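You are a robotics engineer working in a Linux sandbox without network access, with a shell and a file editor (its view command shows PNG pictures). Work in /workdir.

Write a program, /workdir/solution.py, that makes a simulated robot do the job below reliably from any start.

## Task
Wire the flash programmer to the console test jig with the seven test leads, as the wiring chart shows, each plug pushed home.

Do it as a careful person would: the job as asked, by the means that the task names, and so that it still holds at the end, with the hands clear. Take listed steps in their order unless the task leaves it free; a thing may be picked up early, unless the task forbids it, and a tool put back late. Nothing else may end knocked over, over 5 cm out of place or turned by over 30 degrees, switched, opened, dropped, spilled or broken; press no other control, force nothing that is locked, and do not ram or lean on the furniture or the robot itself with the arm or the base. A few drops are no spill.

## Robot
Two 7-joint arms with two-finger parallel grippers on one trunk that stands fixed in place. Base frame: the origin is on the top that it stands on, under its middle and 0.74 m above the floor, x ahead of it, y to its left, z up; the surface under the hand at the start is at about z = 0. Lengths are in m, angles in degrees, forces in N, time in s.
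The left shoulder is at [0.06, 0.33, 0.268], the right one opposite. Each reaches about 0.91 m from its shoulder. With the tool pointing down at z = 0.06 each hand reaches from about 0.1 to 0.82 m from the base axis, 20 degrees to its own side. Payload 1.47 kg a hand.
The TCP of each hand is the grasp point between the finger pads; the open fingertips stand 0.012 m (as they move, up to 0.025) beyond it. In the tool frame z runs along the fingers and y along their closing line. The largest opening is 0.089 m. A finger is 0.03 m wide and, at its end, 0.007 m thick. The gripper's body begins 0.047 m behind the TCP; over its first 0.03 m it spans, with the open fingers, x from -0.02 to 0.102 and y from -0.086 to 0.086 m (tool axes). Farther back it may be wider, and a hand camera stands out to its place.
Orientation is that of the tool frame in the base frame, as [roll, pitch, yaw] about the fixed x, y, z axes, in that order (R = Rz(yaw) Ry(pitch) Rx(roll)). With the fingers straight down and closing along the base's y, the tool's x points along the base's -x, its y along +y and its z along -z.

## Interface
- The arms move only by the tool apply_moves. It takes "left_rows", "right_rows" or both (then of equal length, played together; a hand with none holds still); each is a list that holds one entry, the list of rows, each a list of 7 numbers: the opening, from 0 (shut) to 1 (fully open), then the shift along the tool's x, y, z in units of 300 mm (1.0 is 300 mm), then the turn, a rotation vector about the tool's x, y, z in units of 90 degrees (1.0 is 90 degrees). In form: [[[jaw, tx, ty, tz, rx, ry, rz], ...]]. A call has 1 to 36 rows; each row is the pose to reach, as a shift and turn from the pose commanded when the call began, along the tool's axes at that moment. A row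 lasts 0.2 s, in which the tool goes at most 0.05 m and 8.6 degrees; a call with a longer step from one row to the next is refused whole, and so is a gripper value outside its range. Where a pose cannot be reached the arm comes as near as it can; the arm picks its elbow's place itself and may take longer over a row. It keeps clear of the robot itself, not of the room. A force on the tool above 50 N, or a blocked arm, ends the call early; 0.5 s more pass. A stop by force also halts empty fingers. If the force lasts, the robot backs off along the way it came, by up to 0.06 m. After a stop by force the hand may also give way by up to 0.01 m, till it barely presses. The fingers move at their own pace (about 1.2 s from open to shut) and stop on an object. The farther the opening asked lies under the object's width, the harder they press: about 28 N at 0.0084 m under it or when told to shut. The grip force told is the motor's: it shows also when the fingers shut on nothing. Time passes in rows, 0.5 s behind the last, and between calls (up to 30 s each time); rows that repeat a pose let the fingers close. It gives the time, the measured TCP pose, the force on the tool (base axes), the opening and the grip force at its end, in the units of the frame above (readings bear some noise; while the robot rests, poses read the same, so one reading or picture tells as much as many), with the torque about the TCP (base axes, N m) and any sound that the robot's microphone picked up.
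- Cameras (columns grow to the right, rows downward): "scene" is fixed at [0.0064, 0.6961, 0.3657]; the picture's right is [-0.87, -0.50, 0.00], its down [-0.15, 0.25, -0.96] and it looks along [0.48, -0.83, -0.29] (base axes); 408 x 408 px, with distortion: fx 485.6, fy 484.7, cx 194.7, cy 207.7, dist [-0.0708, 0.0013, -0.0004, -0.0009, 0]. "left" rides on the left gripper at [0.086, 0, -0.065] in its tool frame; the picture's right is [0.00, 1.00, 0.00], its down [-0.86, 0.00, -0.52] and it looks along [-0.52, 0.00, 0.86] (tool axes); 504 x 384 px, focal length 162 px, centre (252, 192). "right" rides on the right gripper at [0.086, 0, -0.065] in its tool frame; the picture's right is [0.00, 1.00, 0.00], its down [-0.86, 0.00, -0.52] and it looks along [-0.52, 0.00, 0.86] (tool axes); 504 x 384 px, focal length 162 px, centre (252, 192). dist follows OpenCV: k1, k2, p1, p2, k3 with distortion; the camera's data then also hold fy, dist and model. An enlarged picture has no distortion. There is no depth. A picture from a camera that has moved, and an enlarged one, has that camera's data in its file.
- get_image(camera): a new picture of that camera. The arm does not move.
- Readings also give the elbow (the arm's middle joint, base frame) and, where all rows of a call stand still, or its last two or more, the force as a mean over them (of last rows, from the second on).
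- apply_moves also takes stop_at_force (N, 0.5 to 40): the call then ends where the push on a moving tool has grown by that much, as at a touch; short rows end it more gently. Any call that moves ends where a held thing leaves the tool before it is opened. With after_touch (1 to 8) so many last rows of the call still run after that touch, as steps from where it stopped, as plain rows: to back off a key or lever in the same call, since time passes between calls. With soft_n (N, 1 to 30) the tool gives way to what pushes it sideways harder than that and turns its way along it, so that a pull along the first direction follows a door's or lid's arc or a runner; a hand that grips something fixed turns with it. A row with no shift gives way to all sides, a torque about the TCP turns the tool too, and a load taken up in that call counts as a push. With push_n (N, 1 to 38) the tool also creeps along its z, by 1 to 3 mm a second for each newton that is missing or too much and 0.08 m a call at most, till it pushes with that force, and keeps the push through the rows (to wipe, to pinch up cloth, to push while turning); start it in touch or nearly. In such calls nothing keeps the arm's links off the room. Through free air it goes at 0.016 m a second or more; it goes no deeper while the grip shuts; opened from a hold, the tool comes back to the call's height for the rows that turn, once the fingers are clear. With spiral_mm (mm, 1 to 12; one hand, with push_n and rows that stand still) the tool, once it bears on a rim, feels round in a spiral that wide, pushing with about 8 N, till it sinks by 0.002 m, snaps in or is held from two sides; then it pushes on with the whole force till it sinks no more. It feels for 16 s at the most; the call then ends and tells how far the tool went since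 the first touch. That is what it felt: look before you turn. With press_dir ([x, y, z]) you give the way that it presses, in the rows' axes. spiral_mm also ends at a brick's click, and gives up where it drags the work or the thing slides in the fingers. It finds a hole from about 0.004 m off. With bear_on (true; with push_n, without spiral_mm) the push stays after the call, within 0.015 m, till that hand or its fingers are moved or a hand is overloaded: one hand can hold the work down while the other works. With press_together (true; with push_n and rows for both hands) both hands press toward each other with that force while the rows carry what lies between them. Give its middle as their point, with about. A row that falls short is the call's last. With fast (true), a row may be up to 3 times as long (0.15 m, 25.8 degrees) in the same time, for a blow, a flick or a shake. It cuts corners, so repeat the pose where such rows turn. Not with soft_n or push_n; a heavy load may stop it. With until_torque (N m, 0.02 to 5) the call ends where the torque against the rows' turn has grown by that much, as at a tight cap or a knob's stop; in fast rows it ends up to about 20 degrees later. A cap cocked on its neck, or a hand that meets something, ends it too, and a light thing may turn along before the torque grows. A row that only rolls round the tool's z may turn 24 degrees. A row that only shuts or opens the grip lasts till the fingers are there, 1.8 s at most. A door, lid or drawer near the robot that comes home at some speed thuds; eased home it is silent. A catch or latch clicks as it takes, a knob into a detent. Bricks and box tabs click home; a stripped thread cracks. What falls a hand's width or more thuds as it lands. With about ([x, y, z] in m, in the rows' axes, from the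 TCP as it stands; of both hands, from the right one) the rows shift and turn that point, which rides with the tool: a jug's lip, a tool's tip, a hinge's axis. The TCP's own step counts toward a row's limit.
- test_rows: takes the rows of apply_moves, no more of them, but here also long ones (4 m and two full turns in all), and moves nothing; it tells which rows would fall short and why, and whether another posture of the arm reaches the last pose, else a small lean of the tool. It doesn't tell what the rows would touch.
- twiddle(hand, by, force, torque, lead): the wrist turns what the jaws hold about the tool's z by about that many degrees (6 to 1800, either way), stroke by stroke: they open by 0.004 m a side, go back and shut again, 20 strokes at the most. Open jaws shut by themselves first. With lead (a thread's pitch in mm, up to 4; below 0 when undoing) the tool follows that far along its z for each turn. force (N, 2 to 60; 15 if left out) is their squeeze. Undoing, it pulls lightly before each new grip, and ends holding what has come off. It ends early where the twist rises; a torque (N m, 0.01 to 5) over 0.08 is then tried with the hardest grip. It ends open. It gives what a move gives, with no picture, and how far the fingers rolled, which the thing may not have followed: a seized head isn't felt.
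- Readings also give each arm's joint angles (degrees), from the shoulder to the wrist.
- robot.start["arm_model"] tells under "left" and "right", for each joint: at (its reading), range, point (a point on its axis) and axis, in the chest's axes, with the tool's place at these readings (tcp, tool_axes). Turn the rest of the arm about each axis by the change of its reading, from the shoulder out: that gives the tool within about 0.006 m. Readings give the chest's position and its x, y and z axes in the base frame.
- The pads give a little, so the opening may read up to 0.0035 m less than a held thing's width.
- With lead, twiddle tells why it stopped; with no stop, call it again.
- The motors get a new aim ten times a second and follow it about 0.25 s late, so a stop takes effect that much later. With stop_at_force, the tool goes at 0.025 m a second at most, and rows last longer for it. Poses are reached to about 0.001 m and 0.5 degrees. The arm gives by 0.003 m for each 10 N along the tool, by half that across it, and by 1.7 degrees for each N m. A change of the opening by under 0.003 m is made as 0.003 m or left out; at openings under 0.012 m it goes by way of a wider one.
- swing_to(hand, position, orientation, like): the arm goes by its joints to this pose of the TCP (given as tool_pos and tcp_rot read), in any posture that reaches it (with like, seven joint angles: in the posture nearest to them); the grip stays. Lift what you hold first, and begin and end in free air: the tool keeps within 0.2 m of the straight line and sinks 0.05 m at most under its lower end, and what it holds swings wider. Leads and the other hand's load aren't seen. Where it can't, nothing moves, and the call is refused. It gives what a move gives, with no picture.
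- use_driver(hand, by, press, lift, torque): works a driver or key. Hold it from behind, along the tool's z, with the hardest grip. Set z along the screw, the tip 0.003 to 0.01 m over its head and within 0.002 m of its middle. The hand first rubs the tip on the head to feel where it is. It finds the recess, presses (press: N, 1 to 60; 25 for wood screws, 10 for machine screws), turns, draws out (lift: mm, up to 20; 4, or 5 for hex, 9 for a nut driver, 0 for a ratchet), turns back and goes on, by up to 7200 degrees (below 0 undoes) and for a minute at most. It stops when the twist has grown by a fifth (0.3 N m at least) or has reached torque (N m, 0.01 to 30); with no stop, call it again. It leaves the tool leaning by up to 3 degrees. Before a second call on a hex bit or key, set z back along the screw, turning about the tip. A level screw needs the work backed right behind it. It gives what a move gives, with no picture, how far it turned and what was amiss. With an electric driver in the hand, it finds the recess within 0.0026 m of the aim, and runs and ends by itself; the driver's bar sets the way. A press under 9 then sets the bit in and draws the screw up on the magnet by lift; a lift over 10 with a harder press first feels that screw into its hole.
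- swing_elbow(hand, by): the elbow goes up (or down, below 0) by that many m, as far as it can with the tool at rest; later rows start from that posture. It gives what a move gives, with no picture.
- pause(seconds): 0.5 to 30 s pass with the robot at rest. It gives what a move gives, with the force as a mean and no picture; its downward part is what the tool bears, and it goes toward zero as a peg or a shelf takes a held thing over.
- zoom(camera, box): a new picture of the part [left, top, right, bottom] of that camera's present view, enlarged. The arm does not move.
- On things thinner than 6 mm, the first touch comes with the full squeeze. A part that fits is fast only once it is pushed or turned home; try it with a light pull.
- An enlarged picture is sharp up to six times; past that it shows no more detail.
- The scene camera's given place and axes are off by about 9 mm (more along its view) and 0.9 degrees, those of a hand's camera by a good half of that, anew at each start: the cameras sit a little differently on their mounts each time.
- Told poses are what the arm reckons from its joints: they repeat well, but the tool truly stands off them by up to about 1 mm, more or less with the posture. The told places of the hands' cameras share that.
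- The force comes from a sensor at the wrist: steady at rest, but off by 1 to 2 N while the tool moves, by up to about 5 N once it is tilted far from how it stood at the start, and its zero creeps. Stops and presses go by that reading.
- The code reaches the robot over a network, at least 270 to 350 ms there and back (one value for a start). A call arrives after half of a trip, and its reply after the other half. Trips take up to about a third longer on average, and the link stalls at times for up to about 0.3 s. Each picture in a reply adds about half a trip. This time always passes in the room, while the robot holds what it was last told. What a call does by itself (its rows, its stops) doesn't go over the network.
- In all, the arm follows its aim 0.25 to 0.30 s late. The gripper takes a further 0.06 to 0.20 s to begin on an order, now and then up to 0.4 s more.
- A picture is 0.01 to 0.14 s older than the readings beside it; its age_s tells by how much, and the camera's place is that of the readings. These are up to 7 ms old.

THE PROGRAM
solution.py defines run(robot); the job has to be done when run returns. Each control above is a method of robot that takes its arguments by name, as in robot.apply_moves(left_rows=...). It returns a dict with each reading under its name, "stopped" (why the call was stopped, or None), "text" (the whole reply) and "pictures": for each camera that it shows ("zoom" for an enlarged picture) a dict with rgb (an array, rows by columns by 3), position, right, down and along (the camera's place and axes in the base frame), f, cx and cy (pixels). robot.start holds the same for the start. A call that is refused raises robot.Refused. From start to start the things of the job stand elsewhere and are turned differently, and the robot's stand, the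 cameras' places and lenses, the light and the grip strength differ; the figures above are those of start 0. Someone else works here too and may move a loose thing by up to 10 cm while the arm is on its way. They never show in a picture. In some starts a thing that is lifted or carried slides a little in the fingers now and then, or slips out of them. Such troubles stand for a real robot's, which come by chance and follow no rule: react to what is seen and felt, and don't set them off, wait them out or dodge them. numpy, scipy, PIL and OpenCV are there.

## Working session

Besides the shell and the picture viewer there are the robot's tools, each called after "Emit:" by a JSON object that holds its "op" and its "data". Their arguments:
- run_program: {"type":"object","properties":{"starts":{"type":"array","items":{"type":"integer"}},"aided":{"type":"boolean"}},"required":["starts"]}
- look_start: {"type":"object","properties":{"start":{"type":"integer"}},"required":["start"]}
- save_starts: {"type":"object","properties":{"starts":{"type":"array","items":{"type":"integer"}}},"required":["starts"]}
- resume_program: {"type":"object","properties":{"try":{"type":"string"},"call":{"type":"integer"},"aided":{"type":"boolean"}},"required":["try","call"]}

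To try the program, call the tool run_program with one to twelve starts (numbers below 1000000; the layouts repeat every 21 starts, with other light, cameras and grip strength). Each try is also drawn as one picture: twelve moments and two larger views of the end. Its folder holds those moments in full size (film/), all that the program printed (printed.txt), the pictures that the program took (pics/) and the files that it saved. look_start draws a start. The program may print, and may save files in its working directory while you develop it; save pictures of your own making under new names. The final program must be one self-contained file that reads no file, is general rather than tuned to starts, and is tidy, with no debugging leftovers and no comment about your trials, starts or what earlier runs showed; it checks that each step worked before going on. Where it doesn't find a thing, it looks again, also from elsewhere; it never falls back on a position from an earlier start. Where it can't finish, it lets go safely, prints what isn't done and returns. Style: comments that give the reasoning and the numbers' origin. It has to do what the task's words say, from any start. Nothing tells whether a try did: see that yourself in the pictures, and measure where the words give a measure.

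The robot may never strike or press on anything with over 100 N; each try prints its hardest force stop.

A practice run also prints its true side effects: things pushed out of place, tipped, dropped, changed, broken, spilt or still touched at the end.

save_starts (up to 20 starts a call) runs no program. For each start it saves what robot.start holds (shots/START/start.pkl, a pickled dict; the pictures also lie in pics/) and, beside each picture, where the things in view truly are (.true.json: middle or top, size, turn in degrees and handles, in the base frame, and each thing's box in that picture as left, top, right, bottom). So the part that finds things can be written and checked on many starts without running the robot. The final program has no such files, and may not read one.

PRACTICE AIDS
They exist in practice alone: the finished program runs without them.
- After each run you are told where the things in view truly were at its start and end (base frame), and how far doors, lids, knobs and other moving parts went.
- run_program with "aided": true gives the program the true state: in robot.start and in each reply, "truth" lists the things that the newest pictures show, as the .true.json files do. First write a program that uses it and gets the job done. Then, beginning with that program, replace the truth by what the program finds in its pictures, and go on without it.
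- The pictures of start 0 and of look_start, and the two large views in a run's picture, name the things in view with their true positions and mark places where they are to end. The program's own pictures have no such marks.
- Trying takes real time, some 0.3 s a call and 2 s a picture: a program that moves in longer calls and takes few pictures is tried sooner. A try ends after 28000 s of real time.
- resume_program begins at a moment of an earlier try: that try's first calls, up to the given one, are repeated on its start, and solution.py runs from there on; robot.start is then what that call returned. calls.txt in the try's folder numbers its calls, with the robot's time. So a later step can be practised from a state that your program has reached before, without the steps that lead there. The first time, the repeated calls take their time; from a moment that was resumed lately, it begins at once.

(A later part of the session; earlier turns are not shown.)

```bash
cd /workdir && for s in 3 14 0 2 12 10; do echo "== $s"; grep -h "^MODE\|^R \|^refine\|^HOV" runs/011_start$s/log.txt | cut -c1-220; done
```

```text
== 3
HOV black [ 0.2954 -0.1556  0.0055] 282.0000
HOV white [ 0.2354 -0.183   0.0055] 282.0000
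MODE right 0 Grasp(middle=array([ 0.3375, -0.3692,  0.0055]), yaw=np.float64(285.19062156330364), roll=0, depth=0.0211, flat=np.True_)
refine jig [0.0003 0.0003 0.019 ] 6 0.2338
R 0 entry in 7.5 lat 0.4 z 0.2 aim [1.0539 0.3316 0.8   ] F [-3.89 -0.16 -0.46]  
R 0 0 in 7.8 lat 0.4 z 0.2 aim [2.2459 0.177  1.1217] F [-4.07 -0.52 -0.26]  
R 0 1 in 8.2 lat 0.4 z 0.1 aim [3.3379 0.0224 1.6304] F [-5.71  0.13 -1.32]  
R 0 2 in 9.0 lat 0.6 z 0.3 aim [4.0299 0.1679 1.3783] F [-8.05  0.11 -0.39]  
R 0 3 in 9.3 lat 0.7 z 0.3 aim [5.2219 0.1133 1.7304] F [-8.96  0.11 -0.18]  
R 0 4 in 11.3 lat 0.2 z 0.2 aim [ 4.7139 -0.2413  2.2739] F [-9.16  0.78 -0.86]  
R 0 5 in 12.3 lat -0.3 z 0.2 aim [ 5.1059 -0.7959  2.4217] F [-8.83  1.66 -1.  ]  
R 0 6 in 14.0 lat -0.8 z 0.4 aim [ 4.898  -1.3505  2.3087] F [-8.85  2.93 -1.17]  
R 0 7 in 15.5 lat -1.3 z 0.1 aim [ 4.79   -1.805   2.6217] F [-9.01  3.07 -1.31]  
R 0 out in -9.6 lat -1.3 z 0.2 aim [ 0.1331 -0.0237 -0.1   ] F [ 0.   0.1 -0.4]  
refine jig [ 0.0018  0.0018 -1.9118] 6 0.2800
R 6 entry in 6.9 lat 0.2 z 0.2 aim [1.6115 0.0061 0.8   ] F [-4.   -0.46  0.  ]  
R 6 0 in 7.7 lat 0.1 z 0.1 aim [ 2.2976 -0.1982  1.4217] F [-4.12  0.26  0.11]  
R 6 1 in 8.1 lat 0.2 z 0.3 aim [ 3.3836 -0.3025  1.7913] F [-5.61  0.38 -0.78]  
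R 6 2 in 9.1 lat 0.4 z 0.5 aim [ 3.9696 -0.1068  1.7739] F [-8.21  0.84  0.26]  
R 6 3 in 9.6 lat 0.4 z 0.5 aim [ 4.8556 -0.311   2.4087] F [-10.03   2.95   0.76]  
R 6 4 in 10.7 lat 0.9 z 0.6 aim [5.3417 0.1847 3.1609] F [-8.55  0.9  -1.72]  
R 6 5 in 12.2 lat 1.1 z 0.6 aim [5.4277 0.3804 2.9348] F [-8.83  0.47 -1.6 ]  
R 6 6 in 13.5 lat 1.5 z 0.7 aim [5.6137 0.7762 2.6609] F [-10.06  -0.2   -0.4 ]  
R 6 7 in 14.7 lat 1.6 z 0.4 aim [5.9997 0.7719 3.3087] F [-10.3    0.07  -0.26]  
R 6 out in -10.5 lat 1.3 z 0.6 aim [ 0.1329 -0.2955 -0.2   ] F [ 0.  -0.4 -0.4]  
refine jig [ 0.002  -0.0017  1.38  ] 8 0.5374
R 3 entry in 7.3 lat 0.4 z 0.1 aim [1.2614 0.2635 0.9   ] F [-3.15  1.17 -1.21]  
R 3 0 in 8.1 lat 0.5 z 0.2 aim [1.9519 0.2951 0.7957] F [-5.03  1.1  -0.25]  
R 3 1 in 8.4 lat 0.6 z 0.2 aim [3.1424 0.2267 1.2087] F [-6.21  1.21 -1.3 ]  
R 3 2 in 9.0 lat 0.4 z 0.4 aim [ 4.0329 -0.0417  0.9652] F [-8.38  1.61 -0.02]  
R 3 3 in 9.5 lat 0.6 z 0.4 aim [ 5.0234 -0.0101  1.4783] F [-9.98  3.03  0.37]  
R 3 4 in 9.6 lat 0.6 z 0.5 aim [ 6.4139 -0.0786  2.0609] F [-11.06   2.68  -0.74]  
R 3 5 in 10.3 lat 0.5 z 0.4 aim [ 7.2044 -0.347   2.3609] F [-13.36   2.83   0.22]  
R 3 6 in 13.9 lat 0.5 z 0.5 aim [ 5.095  -0.1154  2.8783] F [-9.35  3.43 -3.49] snap 
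R 3 out in -10.7 lat 0.9 z 1.3 aim [-0.3419  0.507  -0.8   ] F [ 0.1 -0.1 -0.1] pop 
refine jig [-0.0002 -0.0003  0.1224] 6 0.1778
R 1 entry in 7.5 lat 0.2 z 0.0 aim [1.0538 0.0885 1.    ] F [-3.12  0.76 -1.51]  
R 1 0 in 7.9 lat 0.2 z 0.0 aim [ 2.1446 -0.0768  0.8652] F [-4.37 -0.08 -0.39]  
R 1 1 in 8.4 lat 0.3 z 0.0 aim [ 3.1355 -0.042   1.2174] F [-5.66  0.97  0.  ]  
R 1 2 in 9.1 lat 0.3 z 0.0 aim [ 3.9264 -0.1073  1.7391] F [-8.15  1.03  1.21]  
R 1 3 in 9.3 lat 0.3 z 0.1 aim [ 5.2173 -0.2725  2.687 ] F [-9.22  0.53  0.16]  
R 1 4 in 9.7 lat 0.2 z 0.2 aim [ 6.3081 -0.5377  3.1783] F [-10.69   0.94  -0.89]  
R 1 5 in 11.8 lat -0.3 z 0.5 aim [ 5.599 -0.903  3.013] F [-8.92  2.75 -2.5 ]  
R 1 6 in 12.8 lat -0.6 z 0.4 aim [ 6.0899 -1.2682  2.5478] F [-11.72   2.17   0.52]  
R 1 7 in 16.7 lat -1.2 z 0.3 aim [ 3.6807 -1.6334  3.3957] F [-5.68  4.88 -4.71]  
R 1 out in -8.1 lat -1.6 z -0.4 aim [-0.2479 -0.346   0.7   ] F [ 0.1  0.2 -0.4]  
refine jig [ 0.0038  0.0017 -2.216 ] 6 0.1881
R 5 entry in 7.1 lat 0.8 z 0.1 aim [1.507  0.6272 0.9   ] F [-3.19 -1.01 -0.52]  
R 5 0 in 7.3 lat 0.9 z 0.1 aim [2.7904 0.5044 1.1957] F [-4.15 -0.04  0.09]  
R 5 1 in 7.9 lat 1.0 z 0.4 aim [3.6738 0.4817 1.4565] F [-5.88  0.58 -0.88]  
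R 5 2 in 8.5 lat 0.9 z 0.5 aim [4.5571 0.2589 1.4957] F [-8.56  1.18  0.47]  
R 5 3 in 9.5 lat 1.0 z 0.5 aim [5.1405 0.2362 2.2217] F [-10.17   0.88   1.19]  
R 5 4 in 11.4 lat 1.4 z 0.5 aim [4.7239 0.7134 3.2609] F [-7.31  0.04 -2.2 ]  
R 5 5 in 12.9 lat 1.9 z 0.5 aim [4.8072 1.1906 2.8261] F [-8.14 -0.18 -1.8 ]  
R 5 6 in 13.4 lat 1.9 z 0.5 aim [5.7906 1.0679 2.5652] F [-10.08  -0.3    1.02]  
R 5 7 in 15.2 lat 2.5 z 0.5 aim [5.574  1.6451 3.5304] F [-8.59 -0.63 -1.28]  
R 5 out in -10.0 lat 2.5 z 0.6 aim [ 0.2772  0.0127 -0.1   ] F [ 0.3  0.  -0.5]  
refine jig [ 0.0025 -0.0024  2.1197] 6 0.1376
== 14
HOV white [0.253  0.151  0.0055] 90.0000
MODE left 0 Grasp(middle=array([0.2588, 0.2216, 0.0055]), yaw=np.float64(99.39903151217679), roll=0, depth=0.0211, flat=np.True_)
refine programmer [ 0.0008  0.0001 -0.0802] 5 0.2418
R 0 entry in 7.2 lat 0.3 z 0.4 aim [1.2935 0.3003 0.6   ] F [-3.25 -1.31 -1.97]  
R 0 0 in 8.0 lat 0.4 z 0.1 aim [1.9935 0.4038 0.5652] F [-5.2  -1.43 -0.34]  
R 0 1 in 8.2 lat 0.4 z 0.1 aim [3.2935 0.4073 0.9391] F [-6.1  -1.48  0.2 ]  
R 0 2 in 8.8 lat 0.4 z 0.3 aim [4.1935 0.4108 1.3478] F [-8.6  -1.95  0.07]  
R 0 3 in 9.1 lat 0.4 z 0.3 aim [5.3935 0.4142 1.9   ] F [-9.42 -2.04  0.3 ]  
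R 0 4 in 11.4 lat -0.5 z 0.4 aim [ 4.5935 -0.4823  2.4522] F [-8.46 -0.64 -1.62]  
R 0 5 in 12.6 lat -0.8 z 0.5 aim [ 4.8935 -0.7788  2.1696] F [-8.73 -0.1  -1.45]  
R 0 6 in 14.5 lat -1.1 z 0.5 aim [ 4.4935 -1.0753  2.0609] F [-8.98  0.93 -1.28]  
R 0 7 in 15.4 lat -1.2 z 0.4 aim [ 5.0935 -1.1719  2.1261] F [-9.55  1.67 -0.76]  
R 0 out in -9.3 lat -0.8 z 1.0 aim [-0.2999  0.3421 -0.6   ] F [ 0.1  0.2 -0.4]  
refine programmer [ 0.0012  0.0023 -1.7409] 5 0.1512
R 6 entry in 5.5 lat 0.7 z 0.2 aim [2.986  0.6154 0.8   ] F [-5.79  0.49  0.4 ]  
R 6 0 in 7.8 lat 0.6 z 0.4 aim [2.1854 0.5733 1.2957] F [-3.27 -0.7  -2.4 ]  
R 6 1 in 8.4 lat 0.7 z 0.3 aim [3.0848 0.6312 0.8739] F [-5.53  1.1   0.4 ]  
R 6 2 in 8.8 lat 0.7 z 0.4 aim [4.1843 0.5891 1.4696] F [-6.86  0.7  -0.59]  
R 6 3 in 9.4 lat 0.7 z 0.4 aim [5.0837 0.547  1.7348] F [-9.03  1.87  0.55]  
R 6 4 in 10.5 lat 0.9 z 0.4 aim [5.4831 0.7049 2.4957] F [-8.3   0.21 -1.93]  
R 6 5 in 11.6 lat 1.1 z 0.6 aim [5.8825 0.9628 1.9783] F [-10.01   0.24  -0.02]  
R 6 6 in 13.8 lat 1.7 z 0.7 aim [5.2819 1.5207 2.3913] F [-8.01 -1.41 -2.49]  
R 6 7 in 14.3 lat 1.8 z 0.6 aim [6.2813 1.5786 1.9304] F [-9.85 -1.18 -0.5 ]  
R 6 out in -10.0 lat 1.3 z 0.6 aim [-0.7902 -0.3984  0.    ] F [ 0.2  0.3 -0.8]  
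refine programmer [ 0.002  -0.0016  1.3562] 8 0.1092
R 3 entry in 5.1 lat 0.5 z -0.1 aim [3.384  0.4584 1.1   ] F [-5.92 -1.29 -0.39]  
R 3 0 in 7.5 lat 0.5 z 0.0 aim [2.484  0.4518 1.3522] F [-4.27 -1.1  -1.13]  
R 3 1 in 8.5 lat 0.4 z 0.1 aim [2.984  0.3452 1.2826] F [-6.38 -1.07 -0.05]  
R 3 2 in 8.7 lat 0.4 z 0.1 aim [4.284  0.3386 1.7826] F [-7.46 -1.1   0.41]  
R 3 3 in 9.3 lat 0.3 z 0.2 aim [5.184  0.232  2.3826] F [-9.23 -0.64 -0.05]  
R 3 4 in 9.7 lat 0.3 z 0.4 aim [6.284  0.2254 2.6826] F [-10.17  -1.69  -1.01]  
R 3 5 in 10.1 lat 0.5 z 0.1 aim [7.384  0.4188 3.0652] F [-12.23  -0.82  -0.25]  
R 3 6 in 10.6 lat 0.4 z 0.2 aim [8.3839 0.4122 3.3783] F [-14.14  -1.27   0.45]  
R 3 7 in 14.5 lat 0.6 z 0.3 aim [5.9839 0.6056 3.9957] F [-8.74 -1.89 -3.54] snap 
R 3 out in -10.3 lat -0.3 z -0.2 aim [-0.1998 -0.8901  0.5   ] F [-0.2  0.  -0.5] pop 
refine programmer [-0.0004  0.     -0.0947] 5 0.1483
R 1 entry in 7.3 lat 0.6 z 0.2 aim [1.2307 0.6057 0.8   ] F [-3.88 -0.31 -0.78]  
R 1 0 in 8.0 lat 0.3 z 0.4 aim [2.0306 0.2966 0.7826] F [-3.9  -0.27 -0.79]  
R 1 1 in 8.5 lat 0.2 z 0.4 aim [3.0306 0.1875 0.9609] F [-5.8  -0.95  0.09]  
R 1 2 in 9.2 lat 0.2 z 0.6 aim [3.8306 0.1784 1.3217] F [-7.47 -0.67 -0.46]  
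R 1 3 in 9.6 lat 0.1 z 0.6 aim [4.9306 0.0693 1.6435] F [-9.17 -1.3   0.09]  
R 1 4 in 10.1 lat 0.3 z 0.7 aim [5.9305 0.2603 2.1043] F [-11.69  -0.49   1.55]  
R 1 5 in 12.6 lat -0.7 z 0.7 aim [ 4.9305 -0.7488  3.3   ] F [-8.04 -0.67 -3.46]  
R 1 6 in 12.7 lat -0.5 z 0.6 aim [ 6.3305 -0.5579  2.4174] F [-11.52   1.36   1.4 ]  
R 1 7 in 16.2 lat -1.8 z 0.7 aim [ 4.3304 -1.867   3.4478] F [-7.52  1.13 -3.35]  
R 1 out in -9.0 lat -2.2 z 0.9 aim [ 0.2005 -0.3487 -0.2   ] F [ 0.   0.3 -0.3]  
refine programmer [ 0.0028  0.0025 -2.0548] 5 0.2080
R 5 entry in 7.2 lat 0.3 z 0.7 aim [1.2711 0.2882 0.3   ] F [-4.3  -1.19  1.36]  
R 5 0 in 7.7 lat 0.3 z 0.8 aim [2.2698 0.2254 1.313 ] F [-4.87 -0.75  0.41]  
R 5 1 in 7.9 lat 0.2 z 0.9 aim [3.5684 0.0625 1.913 ] F [-5.79 -1.54 -1.11]  
R 5 2 in 8.4 lat 0.3 z 1.0 aim [4.5671 0.0997 1.8522] F [-7.82 -0.58 -0.16]  
R 5 3 in 9.0 lat 0.4 z 1.1 aim [5.4658 0.1368 2.2043] F [-9.29 -0.81  0.33]  
R 5 4 in 11.1 lat 0.6 z 1.1 aim [4.9645 0.3739 2.8696] F [-7.67 -1.82 -2.42]  
R 5 5 in 11.9 lat 0.6 z 1.0 aim [5.6632 0.4111 2.4391] F [-8.92 -1.45 -0.91]  
R 5 6 in 14.4 lat 1.0 z 1.2 aim [4.6619 0.8482 2.3652] F [-7.09 -2.02 -2.7 ]  
R 5 7 in 14.6 lat 1.1 z 1.1 aim [5.9605 0.8854 1.813 ] F [-9.52 -1.04  0.04]  
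R 5 out in -10.3 lat 0.7 z 1.3 aim [-0.178  -0.4525 -0.2   ] F [ 0.1  0.2 -0.5]  
refine programmer [ 0.0027 -0.0009  1.6768] 6 0.3346
== 0
HOV black [ 0.337  -0.297   0.0055] 270.0000
MODE right 1 Grasp(middle=array([ 0.3629, -0.3296,  0.0055]), yaw=np.float64(269.7851942641354), roll=0, depth=0.0211, flat=np.True_)
refine jig [ 0.0003  0.0001 -0.1225] 6 0.1096
R 0 entry in 7.3 lat -0.1 z 0.2 aim [ 1.25   -0.0407  0.8   ] F [-3.09 -0.04 -1.33]  
R 0 brisk in 14.4 lat -1.2 z 0.2 aim [ 4.6396 -0.9656  2.    ] F [-9.09  1.23 -0.08]  
R 0 out in -10.2 lat -1.3 z 0.6 aim [-0.3829 -0.1245 -0.4   ] F [ 0.1 -0.1  0. ]  
refine jig [ 0.0014  0.0017 -1.1613] 4 0.3211
R 6 entry in 6.4 lat 0.3 z -0.2 aim [2.1166 0.3683 1.2   ] F [-3.79 -1.04 -0.16]  
R 6 brisk in 13.9 lat 0.6 z 0.1 aim [5.1207 0.311  1.7   ] F [-9.3  -1.19  0.93] snap 
R 6 out in -8.0 lat -1.1 z 0.2 aim [-3.0965 -1.718  -0.1   ] F [ 5.1  5.2 -6. ]  
== 2
HOV black [0.304  0.216  0.0055] 90.0000
HOV white [0.223  0.173  0.0055] 102.0000
MODE left 1 Grasp(middle=array([0.4005, 0.0786, 0.0055]), yaw=np.float64(93.95799411888653), roll=0, depth=0.0236, flat=np.True_)
refine programmer [ 0.0002 -0.      0.0944] 5 0.5933
R 0 entry in 5.6 lat 0.1 z 0.5 aim [2.9408 0.1049 0.5   ] F [-5.87  1.06  0.88]  
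R 0 brisk in 14.7 lat -0.2 z 0.6 aim [ 4.341  -0.2718  1.9   ] F [-9.61  1.04  1.57] snap 
R 0 out in -10.3 lat -0.1 z 0.4 aim [0.0001 0.0475 0.2   ] F [ 0.   0.3 -0.4] pop 
refine programmer [-0.0038 -0.0008  1.8085] 5 0.3204
R 6 entry in 5.8 lat 0.1 z 0.9 aim [2.6735 0.2371 0.1   ] F [-5.68  1.64  0.12]  
R 6 brisk in 13.3 lat 1.0 z 0.9 aim [5.6725 1.0436 2.    ] F [-8.7   0.57 -0.74]  
R 6 out in -11.4 lat 0.7 z 1.3 aim [-0.2858 -0.3414 -0.4   ] F [ 0.3  0.4 -0.3]  
refine programmer [ 0.0014 -0.0011  1.1943] 8 0.3991
R 3 entry in 5.8 lat -0.2 z 0.6 aim [ 2.7373 -0.026   0.4   ] F [-6.13  1.88  2.76]  
R 3 brisk in 11.1 lat -0.3 z 1.1 aim [7.9122 0.3209 1.5   ] F [-14.65   1.13   3.69]  
R 3 out in -13.2 lat -0.4 z 0.6 aim [-0.6629 -0.162   0.5   ] F [ 0.3  0.4 -0.2]  
refine programmer [ 0.0001 -0.0001 -0.0257] 5 0.2435
R 1 entry in 7.8 lat -0.1 z 0.4 aim [ 0.6789 -0.0748  0.6   ] F [-3.7  -1.18  1.32]  
R 1 brisk in 14.5 lat 0.2 z 0.5 aim [4.4576 0.5038 1.9   ] F [-9.87 -0.71  2.89] snap 
R 1 out in -10.3 lat -0.6 z 0.0 aim [-0.1635 -0.7508  0.5   ] F [ 0.3  0.6 -0.5] pop 
refine programmer [-0.0008  0.      0.2552] 5 0.1659
R 5 entry in 5.6 lat 0.3 z 0.7 aim [2.9103 0.4221 0.3   ] F [-5.5   1.36  0.11]  
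R 5 brisk in 11.3 lat 0.3 z 0.9 aim [7.707  0.4854 1.8   ] F [-12.97   2.84   2.25]  
R 5 out in -13.7 lat 0.3 z 1.0 aim [-0.0572  0.038  -0.1   ] F [ 0.   0.6 -0.6]  
refine programmer [ 0.0002 -0.0003  0.1532] 5 0.1699
== 12
HOV black [ 0.335  -0.298   0.0055] 270.0000
HOV white [ 0.302  -0.311   0.0055] 270.0000
MODE right 2 Grasp(middle=array([ 0.2968, -0.3933,  0.0055]), yaw=np.float64(251.80899187194206), roll=0, depth=0.0211, flat=np.True_)
refine jig [ 0.0007 -0.0003 -0.0413] 6 0.1506
R 0 entry in 6.6 lat -0.2 z -0.4 aim [ 1.9143 -0.3554  1.4   ] F [-3.5   3.54 -2.57]  
R 0 0 in 7.8 lat -0.6 z -0.4 aim [ 2.1066 -0.8068 -0.5   ] F [-5.65  1.81  1.89]  
R 0 1 in 8.3 lat -0.7 z -0.4 aim [ 3.099  -1.0582 -0.4609] F [-8.06  0.78  3.42]  
R 0 2 in 8.9 lat -0.5 z -0.2 aim [ 3.9913 -0.9095  0.0435] F [-9.68  1.69  2.37]  
R 0 3 in 9.4 lat -0.5 z -0.2 aim [ 4.9837 -0.9609  0.2913] F [-11.05   2.11   2.71]  
R 0 4 in 9.4 lat -0.2 z 0.0 aim [ 6.576  -0.9123  0.487 ] F [-12.45   2.34   3.31]  
R 0 5 in 12.0 lat -0.4 z -0.1 aim [ 5.4683 -0.9636  1.2435] F [-9.62  4.24 -0.15]  
R 0 6 in 14.6 lat -1.1 z -0.4 aim [ 4.2607 -1.515   0.6957] F [-10.29   2.45   2.09] snap 
R 0 out in -10.0 lat -0.7 z 0.7 aim [-0.3724  0.4227 -1.1   ] F [0.  0.6 0.2] pop 
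refine jig [-0.0024 -0.0001  1.1738] 6 0.2477
R 6 entry in 7.2 lat -0.4 z -0.4 aim [ 1.2783 -0.4617  1.4   ] F [-3.11  0.37 -1.13]  
R 6 0 in 7.7 lat -0.4 z -0.4 aim [ 2.2734 -0.5824  0.1261] F [-5.39  0.59  2.08]  
R 6 1 in 8.1 lat -0.1 z -0.3 aim [ 3.3686 -0.4032  0.1478] F [-7.9   1.46  3.63]  
R 6 2 in 8.9 lat -0.3 z -0.3 aim [ 4.0637 -0.624   0.9435] F [-10.09   0.79   4.98]  
R 6 3 in 9.1 lat -0.3 z -0.1 aim [ 5.3588 -0.7447  2.1261] F [-9.99  0.27  1.72]  
R 6 4 in 9.7 lat -0.2 z 0.1 aim [ 6.254  -0.6655  1.8913] F [-12.11   1.11   2.45]  
R 6 5 in 13.2 lat 0.2 z 0.0 aim [ 4.3491 -0.1862  2.2739] F [-8.72  0.69  0.16]  
R 6 6 in 14.9 lat 0.4 z -0.1 aim [4.1442 0.093  1.6609] F [-8.13  0.05  1.65] snap 
R 6 out in -6.9 lat -1.3 z -0.5 aim [-3.3188 -1.4873  0.4   ] F [ 5.4  2.1 -4.5]  
== 10
HOV white [0.327  0.193  0.0055] 90.0000
MODE left 2 Grasp(middle=array([0.4152, 0.219 , 0.0055]), yaw=np.float64(86.09442949316332), roll=0, depth=0.0211, flat=np.True_)
refine programmer [-0.0005  0.0001  0.0576] 4 0.1737
R 0 entry in 7.5 lat -0.6 z 0.9 aim [ 0.9964 -0.5608  0.1   ] F [-4.52 -0.42  1.61]  
R 0 0 in 7.9 lat -0.6 z 1.0 aim [ 2.0964 -0.5682 -0.0826] F [-5.81  0.    2.36]  
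R 0 1 in 8.5 lat -0.2 z 0.8 aim [ 2.9964 -0.1756  0.3609] F [-8.47  0.24  4.02]  
R 0 2 in 8.7 lat -0.1 z 0.8 aim [ 4.2964 -0.083   1.3261] F [-8.94 -1.06  2.42]  
R 0 3 in 9.2 lat -0.3 z 0.9 aim [ 5.2964 -0.2904  1.4957] F [-11.56  -0.24   4.03]  
R 0 4 in 9.6 lat -0.4 z 1.1 aim [ 6.3964 -0.3977  2.2652] F [-12.33  -1.08   2.9 ]  
R 0 5 in 12.8 lat -1.3 z 0.9 aim [ 4.6963 -1.3051  2.9435] F [-9.09  0.09 -0.83]  
R 0 6 in 12.8 lat -1.2 z 0.9 aim [ 6.1963 -1.2125  1.8   ] F [-12.74   1.14   2.71]  
R 0 7 in 16.1 lat -1.2 z 1.1 aim [ 4.3963 -1.2199  1.9957] F [-8.71  1.4   0.85] snap 
R 0 out in -8.5 lat -1.3 z 0.4 aim [-0.3997 -0.0771  0.7   ] F [-0.7  0.   0.5] pop 
refine programmer [-0.004   0.0003  2.2867] 3 0.2522
R 6 entry in 5.1 lat -0.2 z 1.1 aim [ 3.4191 -0.085  -0.1   ] F [-5.11  1.33  1.23]  
R 6 0 in 8.2 lat -0.3 z 1.0 aim [ 1.8182 -0.2325 -0.2478] F [-4.1   1.75  1.87]  
R 6 1 in 8.3 lat -0.2 z 1.0 aim [ 3.2173 -0.08   -0.2174] F [-6.37  2.7   3.01]  
R 6 2 in 8.6 lat -0.3 z 1.1 aim [ 4.4163 -0.1275  0.2087] F [-6.22  1.59  1.08]  
R 6 3 in 9.3 lat 0.0 z 1.0 aim [ 5.2154  0.2249 -0.0043] F [-9.11  3.44  3.48]  
R 6 4 in 11.0 lat 0.1 z 1.4 aim [5.0145 0.2774 0.3261] F [-8.72  1.59  1.99]  
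R 6 5 in 11.6 lat 0.4 z 1.2 aim [5.9136 0.6299 0.6087] F [-8.36  1.47  1.95]  
R 6 6 in 12.9 lat 0.8 z 1.1 aim [6.1127 0.9824 0.7739] F [-8.79  0.75  1.83]  
R 6 7 in 14.1 lat 1.0 z 1.2 aim [6.3117 1.2348 0.687 ] F [-9.12  0.02  1.78]  
R 6 out in -10.8 lat 0.6 z 1.7 aim [-0.0847 -0.3746 -0.5   ] F [-0.3  0.3 -0.1]  
refine programmer [ 0.0015 -0.0017  1.907 ] 8 0.4528
R 3 entry in 7.0 lat -0.3 z 0.7 aim [ 1.5159 -0.2339  0.3   ] F [-3.96  1.07  0.4 ]  
R 3 0 in 7.3 lat -0.3 z 0.7 aim [ 2.7124 -0.1316 -0.3087] F [-6.18  1.99  3.05]  
R 3 1 in 7.9 lat -0.2 z 1.0 aim [ 3.6089  0.0707 -0.0652] F [-7.01  1.33  1.99]  
R 3 2 in 8.4 lat -0.2 z 0.8 aim [4.6054 0.0731 0.2174] F [-9.31  1.88  3.04]  
R 3 3 in 8.8 lat -0.2 z 0.8 aim [5.7019 0.1754 0.7565] F [-11.12   1.49   3.71]  
R 3 4 in 9.3 lat 0.0 z 1.0 aim [6.6984 0.4777 1.387 ] F [-12.58   1.85   2.85]  
R 3 5 in 9.8 lat -0.0 z 1.0 aim [7.6949 0.4801 1.8435] F [-13.94   1.32   3.14]  
R 3 6 in 13.8 lat -0.5 z 0.9 aim [ 5.1914 -0.1176  2.5261] F [-8.92  0.17 -1.09] snap 
R 3 out in -10.7 lat -1.3 z 1.3 aim [-0.4418 -0.9056 -0.4   ] F [ 0.1 -0.1  0.1] pop 
refine programmer [-0.0011  0.0004 -0.1302] 5 0.2687
R 1 entry in 7.3 lat -0.1 z 0.6 aim [ 1.1658 -0.047   0.4   ] F [-4.66  0.19  2.06]  
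R 1 0 in 8.1 lat 0.0 z 0.6 aim [1.8625 0.1519 0.513 ] F [-7.43  0.82  3.62]  
R 1 1 in 8.2 lat 0.0 z 0.7 aim [3.2592 0.2508 1.2043] F [-7.41  0.33  2.06]  
R 1 2 in 9.0 lat -0.1 z 0.6 aim [3.956  0.1498 1.4174] F [-10.39   0.16   3.95]  
R 1 3 in 9.1 lat -0.1 z 0.7 aim [5.3527 0.2487 2.2522] F [-10.39  -0.02   2.24]  
R 1 4 in 10.7 lat -0.2 z 1.1 aim [5.3494 0.1476 2.0435] F [-10.18   0.44   1.79]  
R 1 5 in 12.3 lat -0.3 z 0.7 aim [5.2462 0.0466 2.4391] F [-10.69   1.01   2.15]  
R 1 6 in 14.0 lat -0.6 z 1.0 aim [ 5.0429 -0.2545  2.2913] F [-10.25   1.16   1.71]  
R 1 7 in 16.1 lat -0.9 z 0.8 aim [ 4.4396 -0.6556  2.4522] F [-9.08  0.92  1.31]  
R 1 out in -8.4 lat -1.3 z 0.2 aim [-0.4456 -0.3489  0.6   ] F [-0.2  0.4 -0.5]  
refine programmer [ 0.003   0.0009 -1.2138] 3 0.1395
R 5 entry in 6.7 lat -0.3 z 0.7 aim [ 1.8235 -0.1952  0.3   ] F [-4.51  0.72  1.76]  
R 5 0 in 7.2 lat -0.2 z 0.8 aim [ 2.822  -0.028   0.1826] F [-7.18  1.97  3.34]  
R 5 1 in 7.5 lat -0.2 z 1.0 aim [ 4.0205 -0.0608  0.6522] F [-8.24  1.08  2.34]  
R 5 2 in 8.0 lat -0.3 z 1.0 aim [ 5.019  -0.0936  0.887 ] F [-10.49   2.     3.25]  
R 5 3 in 8.4 lat -0.3 z 1.0 aim [ 6.1175 -0.0264  1.5174] F [-11.87   1.66   3.69]  
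R 5 4 in 10.8 lat 0.3 z 1.1 aim [5.216  0.5408 2.2391] F [-8.68 -0.26  0.07]  
R 5 5 in 11.6 lat 0.8 z 1.1 aim [5.8145 1.108  1.487 ] F [-10.89   0.89   2.58]  
R 5 6 in 13.4 lat 1.2 z 1.0 aim [5.513  1.4752 1.9261] F [-9.01 -1.14 -0.19]  
R 5 7 in 13.7 lat 1.3 z 0.8 aim [6.7115 1.6424 1.2609] F [-10.13  -1.01   1.62]  
R 5 out in -10.9 lat 0.4 z 0.9 aim [-0.3749 -0.9201 -0.1   ] F [ 0.  -0.2 -0.3]  
refine programmer [ 0.0026 -0.0016  1.492 ] 3 0.1952
```

```bash
cd /workdir && cat parts/10_head.py parts/20_arm.py
```

```text
"""Wire the flash programmer to the console test jig with the seven test leads.

The robot finds the two rows of sockets, corrects its hand cameras on them and
reads the wiring chart.  Then it repeats: look over the bench, take a plug that
lies free (or first draw one out by its cable), push it home and check it.
The left hand serves the programmer and the right hand the jig.

Lengths are in m, forces in N and angles in degrees, in the base frame.
"""
from dataclasses import dataclass

import cv2
import numpy as np
from scipy import ndimage
from scipy.optimize import least_squares, linear_sum_assignment, minimize
from scipy.spatial.transform import Rotation

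HANDS = ("left", "right")
SIDE = {"left": 1, "right": -1}
OTHER = {"left": "right", "right": "left"}
UP = np.array([0.0, 0.0, 1.0])

# Hues of the coloured leads, once a picture is balanced on the grey bench.
HUES = {"red": 1, "orange": 20, "yellow": 45, "green": 128, "blue": 225}
COLOURS = (*HUES, "black", "white")

# Both boxes, as measured in rectified pictures.
SOCKETS = 7
SOCKET_PITCH = 0.030
SOCKET_Z = 0.030
BOX_HALF_LENGTH = 0.114
BOX_DEPTH = 0.082
BOX_TOP = 0.055

# A plug, along its axis from the middle of its square body, measured likewise.
PLUG_HALF_WIDTH = 0.0055
BODY_HALF_LENGTH = 0.012
PIN_TIP = 0.026
CONE_END = -0.022
CABLE_RADIUS = 0.0016
CABLE_LENGTH = 0.42

# The gripper, from the robot's data sheet.
FULL_OPENING = 0.089
FINGERTIP = 0.025           # beyond the TCP when the fingers are nearly shut

# Middle and radius of what the robot itself stands on: its two arms and its camera's pole.
ROBOT_FEET = [(np.array([0.06, 0.33, 0]), 0.068), (np.array([0.06, -0.33, 0]), 0.068), (np.array([0.02, 0, 0]), 0.075)]


class Trouble(Exception):
    """A step did not go as it should; the text says what was seen or felt."""


# ---------------------------------------------------------------- geometry

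def heading(yaw):
    angle = np.radians(yaw)
    return np.stack([np.cos(angle), np.sin(angle), 0 * angle], -1)


def bearing(vector):
    return np.degrees(np.arctan2(vector[..., 1], vector[..., 0]))


def wrap(angle):
    return (angle + 180) % 360 - 180


def at_height(points, z):
    return np.asarray(points) * [1, 1, 0] + z * UP


def apart(first, second):
    """Distance as seen from above."""
    return np.linalg.norm((first - second)[..., :2], axis=-1)


def tool_down(yaw=0.0, pitch=0.0, roll=0.0):
    """Fingers down, the camera looking towards yaw; pitch leans the fingers that way, roll to the left of it."""
    turn = Rotation.from_euler("ZYX", [yaw, -pitch, roll], degrees=True)
    return turn.as_matrix() @ np.diag([-1.0, 1.0, -1.0])


def lattice(origin, across, down, columns, rows):
    """Points of a plane, laid out as the pixels of a picture."""
    return origin + columns[None, :, None] * across + rows[:, None, None] * down


def span(half, step):
    count = int(round(half / step))
    return np.arange(-count, count + 1) * step


class View:
    """A picture with its camera.  mount is the camera's shift and turn (rad) off its told place."""

    def __init__(self, picture, mount):
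        self.picture = picture
        self.rgb = picture["rgb"]
        told = Rotation.from_matrix(np.column_stack([picture[k] for k in ("right", "down", "along")]))
        self.position = np.asarray(picture["position"]) + told.apply(mount[:3])
        self.axes = (told * Rotation.from_rotvec(mount[3:])).as_matrix()
        self.focal = picture["f"]
        self.centre = np.array([picture["cx"], picture["cy"]]) - 0.5

    def project(self, points):
        local = (points - self.position) @ self.axes
        return local[..., :2] / np.maximum(local[..., 2:], 1e-3) * self.focal + self.centre

    def on_level(self, pixels, z):
        """Where the rays of these pixels meet the height z."""
        flat = (np.asarray(pixels, float) - self.centre) / self.focal
        rays = np.concatenate([flat, np.ones(flat.shape[:-1] + (1,))], -1) @ self.axes.T
        return self.position + rays * (z - self.position[2]) / rays[..., 2:]

    def sample(self, points):
        """The picture's colours at a lattice of points."""
        pixels = self.project(points).astype(np.float32)
        return cv2.remap(self.rgb, pixels, None, cv2.INTER_LINEAR, borderMode=cv2.BORDER_REPLICATE)

    def shows(self, points):
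        pixels = self.project(points)
        return ((pixels >= 0) & (pixels < self.rgb.shape[1::-1])).all(-1)

    def behind_fingers(self, points):
        """The nearly shut fingers fill a wedge that begins a little under the picture's middle."""
        right, down = np.moveaxis((self.project(points) - self.centre) / self.focal, -1, 0)
        return (down > 0.08) & (np.abs(right) < 0.15 + 0.5 * down)

    def grey(self, points):
        return self.sample(points).mean(2, dtype=np.float32)


def best_match(image, template):
    """Best correlation of a template, and its place in pixels off the image's middle (right, down)."""
    scores = cv2.matchTemplate(image, template, cv2.TM_CCOEFF_NORMED)
    _, score, _, (column, row) = cv2.minMaxLoc(scores[1:-1, 1:-1])
    offset = []
    for index, size, (before, peak, after) in ((column, scores.shape[1], scores[row + 1, column:column + 3]),
                                               (row, scores.shape[0], scores[row:row + 3, column + 1])):
        fraction = (after - before) / (2 * max(2 * peak - before - after, 1e-6))
        offset.append(index + 1 + np.clip(fraction, -1, 1) - (size - 1) / 2)
    return score, np.array(offset)


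# ---------------------------------------------------------------- arms

# The robot does not keep its links off the room, and a wall may stand beside the
# bench: the elbows stay within this distance of the robot's middle plane.
ELBOW_LIMIT = 0.47


class Arm:
    """One arm with its gripper and hand camera."""

    def __init__(self, robot, hand, sounds):
        self.robot, self.hand, self.side, self.sounds = robot, hand, SIDE[hand], sounds
        model = robot.start["arm_model"][hand]
        chest = np.array(robot.start["chest position"])
        self.model_joints = np.array(model["at"])
        self.model_points = np.array(model["point"]) + chest
        self.model_axes = np.array(model["axis"])
        self.model_tool = np.array(model["tcp"]) + chest, np.array(model["tool_axes"]).T
        self.limits = np.array(model["range"]).T
        self.shoulder = at_height(self.model_points[0], 0)
        self.mount = np.zeros(6)
        self.take_readings(robot.start)
        self.opening = self.width

    def take_readings(self, reply):
        def reading(name):
            return reply[f"{self.hand}_{name}"]
        self.position = np.array(reading("tool_pos"))
        self.axes = Rotation.from_euler("xyz", reading("tcp_rot"), degrees=True).as_matrix()
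        self.joints = np.array(reading("joint angles"))
        self.width = reading("grip_width")
        self.force = np.array(reply.get(f"{self.hand}_mean force", reading("wrist_force")))
        self.stopped = reply["stopped"]
        self.heard = str(reply.get("heard", ""))
        if self.heard:
            self.sounds.append(self.heard)
        self.aim = self.position, self.axes

    def look(self, box):
        return View(self.robot.zoom(camera=self.hand, box=list(box))["pictures"]["zoom"], self.mount)

    def forward(self, joints):
        """The tool's pose, and a point and the direction of each joint's axis."""
        turns = Rotation.from_rotvec(self.model_axes * np.radians(joints - self.model_joints)[:, None]).as_matrix()
        turn, shift, points, axes = np.eye(3), np.zeros(3), [], []
        for step, point, axis in zip(turns, self.model_points, self.model_axes):
            points.append(turn @ point + shift)
            axes.append(turn @ axis)
            shift, turn = shift + turn @ (point - step @ point), turn @ step
        return turn @ self.model_tool[0] + shift, turn @ self.model_tool[1], np.array(points), np.array(axes)

    def inverse(self, joints, position, axes, rounds=4):
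        """The least change of the joints that reaches a pose, which is how the robot chooses too."""
        for _ in range(rounds):
            tool, tool_axes, points, directions = self.forward(joints)
            error = np.r_[position - tool, Rotation.from_matrix(axes @ tool_axes.T).as_rotvec()]
            if np.linalg.norm(error) < 0.002:
                break
            jacobian = np.vstack([np.cross(directions, tool - points).T, directions.T])
            for _ in range(2):      # the second time without joints that would pass their limits
                change = np.degrees(jacobian.T @ np.linalg.solve(jacobian @ jacobian.T + 1e-4 * np.eye(6), error))
                jacobian = jacobian * ((joints + change > self.limits[0]) & (joints + change < self.limits[1]))
            joints = joints + change * min(1, 20 / max(np.abs(change).max(), 1e-6))
        return joints

    def check_elbow(self, poses):
        joints = self.joints
        allowed = max(ELBOW_LIMIT, abs(self.forward(joints)[2][3, 1]) + 0.01)
        for position, axes, _ in poses:
            joints = self.inverse(joints, position, axes)
            if abs(self.forward(joints)[2][3, 1]) > allowed:
                raise Trouble(f"the {self.hand} elbow would swing out too far")

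    def move(self, *legs, loaded=False, **options):
        """Go through the legs in one call.

        Rows count from the pose last commanded.  In free air that is the measured pose; a loaded
        arm is bent away from it, so there the last aim is used.
        """
        origin, origin_axes = self.aim if loaded else (self.position, self.axes)
        position, axes, opening, poses = origin, origin_axes, self.opening, []
        for leg in legs:
            shift = np.zeros(3) if leg.position is None else leg.position - position
            turn = np.zeros(3) if leg.axes is None else Rotation.from_matrix(leg.axes @ axes.T).as_rotvec()
            opening = opening if leg.opening is None else leg.opening
            count = int(max(np.linalg.norm(shift) / leg.step, np.degrees(np.linalg.norm(turn)) / 8.2)) + 1
            for part in [*np.arange(1, count + 1) / count, *[1] * leg.rest]:
                poses.append((position + part * shift, Rotation.from_rotvec(part * turn).as_matrix() @ axes, opening))
            position, axes, _ = poses[-1]
        self.check_elbow(poses)
        for first in range(0, len(poses), 36):
            batch = poses[first:first + 36]
            rows = [np.r_[min(gap / FULL_OPENING, 1), (place - origin) @ origin_axes / 0.3,
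                          Rotation.from_matrix(origin_axes.T @ turned).as_rotvec(degrees=True) / 90].tolist()
                    for place, turned, gap in batch]
            self.take_readings(self.robot.apply_moves(**{f"{self.hand}_rows": [rows]}, **options))
            origin, origin_axes, self.opening = batch[-1]
            if self.stopped:
                return
            self.aim = origin, origin_axes

    def travel(self, *legs, **options):
        """A move through free air, which has to arrive."""
        self.move(*legs, **options)
        if self.stopped:
            raise Trouble(self.stopped)
        if np.linalg.norm(self.position - self.aim[0]) > 0.008:
            raise Trouble(f"the {self.hand} hand fell short of its aim")

    def unwrapped(self, yaw, position):
        """A yaw within the one turn that the wrist has: it begins along the arm and goes round by the outside."""
        first = bearing(position - self.shoulder) - self.side * 25
        return first + self.side * (self.side * (yaw - first) % 360)

    def way_to(self, position, yaw, step=0.045):
        """Legs to a pose with the fingers down, turning the way round that the wrist can."""
        start = at_height(self.position, max(self.position[2], position[2]))
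        halfway = (self.unwrapped(bearing(-self.axes[:, 0]), self.position) + self.unwrapped(yaw, position)) / 2
        return (Leg(start, step=step), Leg((start + position) / 2, tool_down(halfway), step=step),
                Leg(position, tool_down(yaw), step=step, rest=1))

    def reach(self, points):
        """How far points lie inside the part of the bench where this hand works with its fingers down.

        The elbow cannot fold enough for the bench within 0.23 m of the arm's foot.
        """
        radius = apart(points, self.shoulder)
        return np.minimum.reduce([radius - 0.23, 0.6 - radius, self.side * points[..., 1] + 0.06, points[..., 0] - 0.11])

    def elbow_up(self, position, axes):
        """The joints that reach a pose with the elbow straight over the line from shoulder to hand."""
        swing = -self.side * bearing(position - self.shoulder)
        return self.inverse(np.array([swing, -10, 0, 130, 0, 60, -150.0]), position, axes, rounds=30)

    def swing(self, position, axes):
        """Go to a pose by the joints, into the posture with the elbow up."""
        angles = Rotation.from_matrix(axes).as_euler("xyz", degrees=True)
        self.take_readings(self.robot.swing_to(hand=self.hand, position=position.tolist(), orientation=angles.tolist(),
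                                               like=self.elbow_up(position, axes).tolist()))


@dataclass
class Leg:
    """A straight part of a move.  What is None stays as it is; rest counts rows of standing still."""
    position: np.ndarray = None
    axes: np.ndarray = None
    opening: float = None
    step: float = 0.045
    rest: int = 0
```

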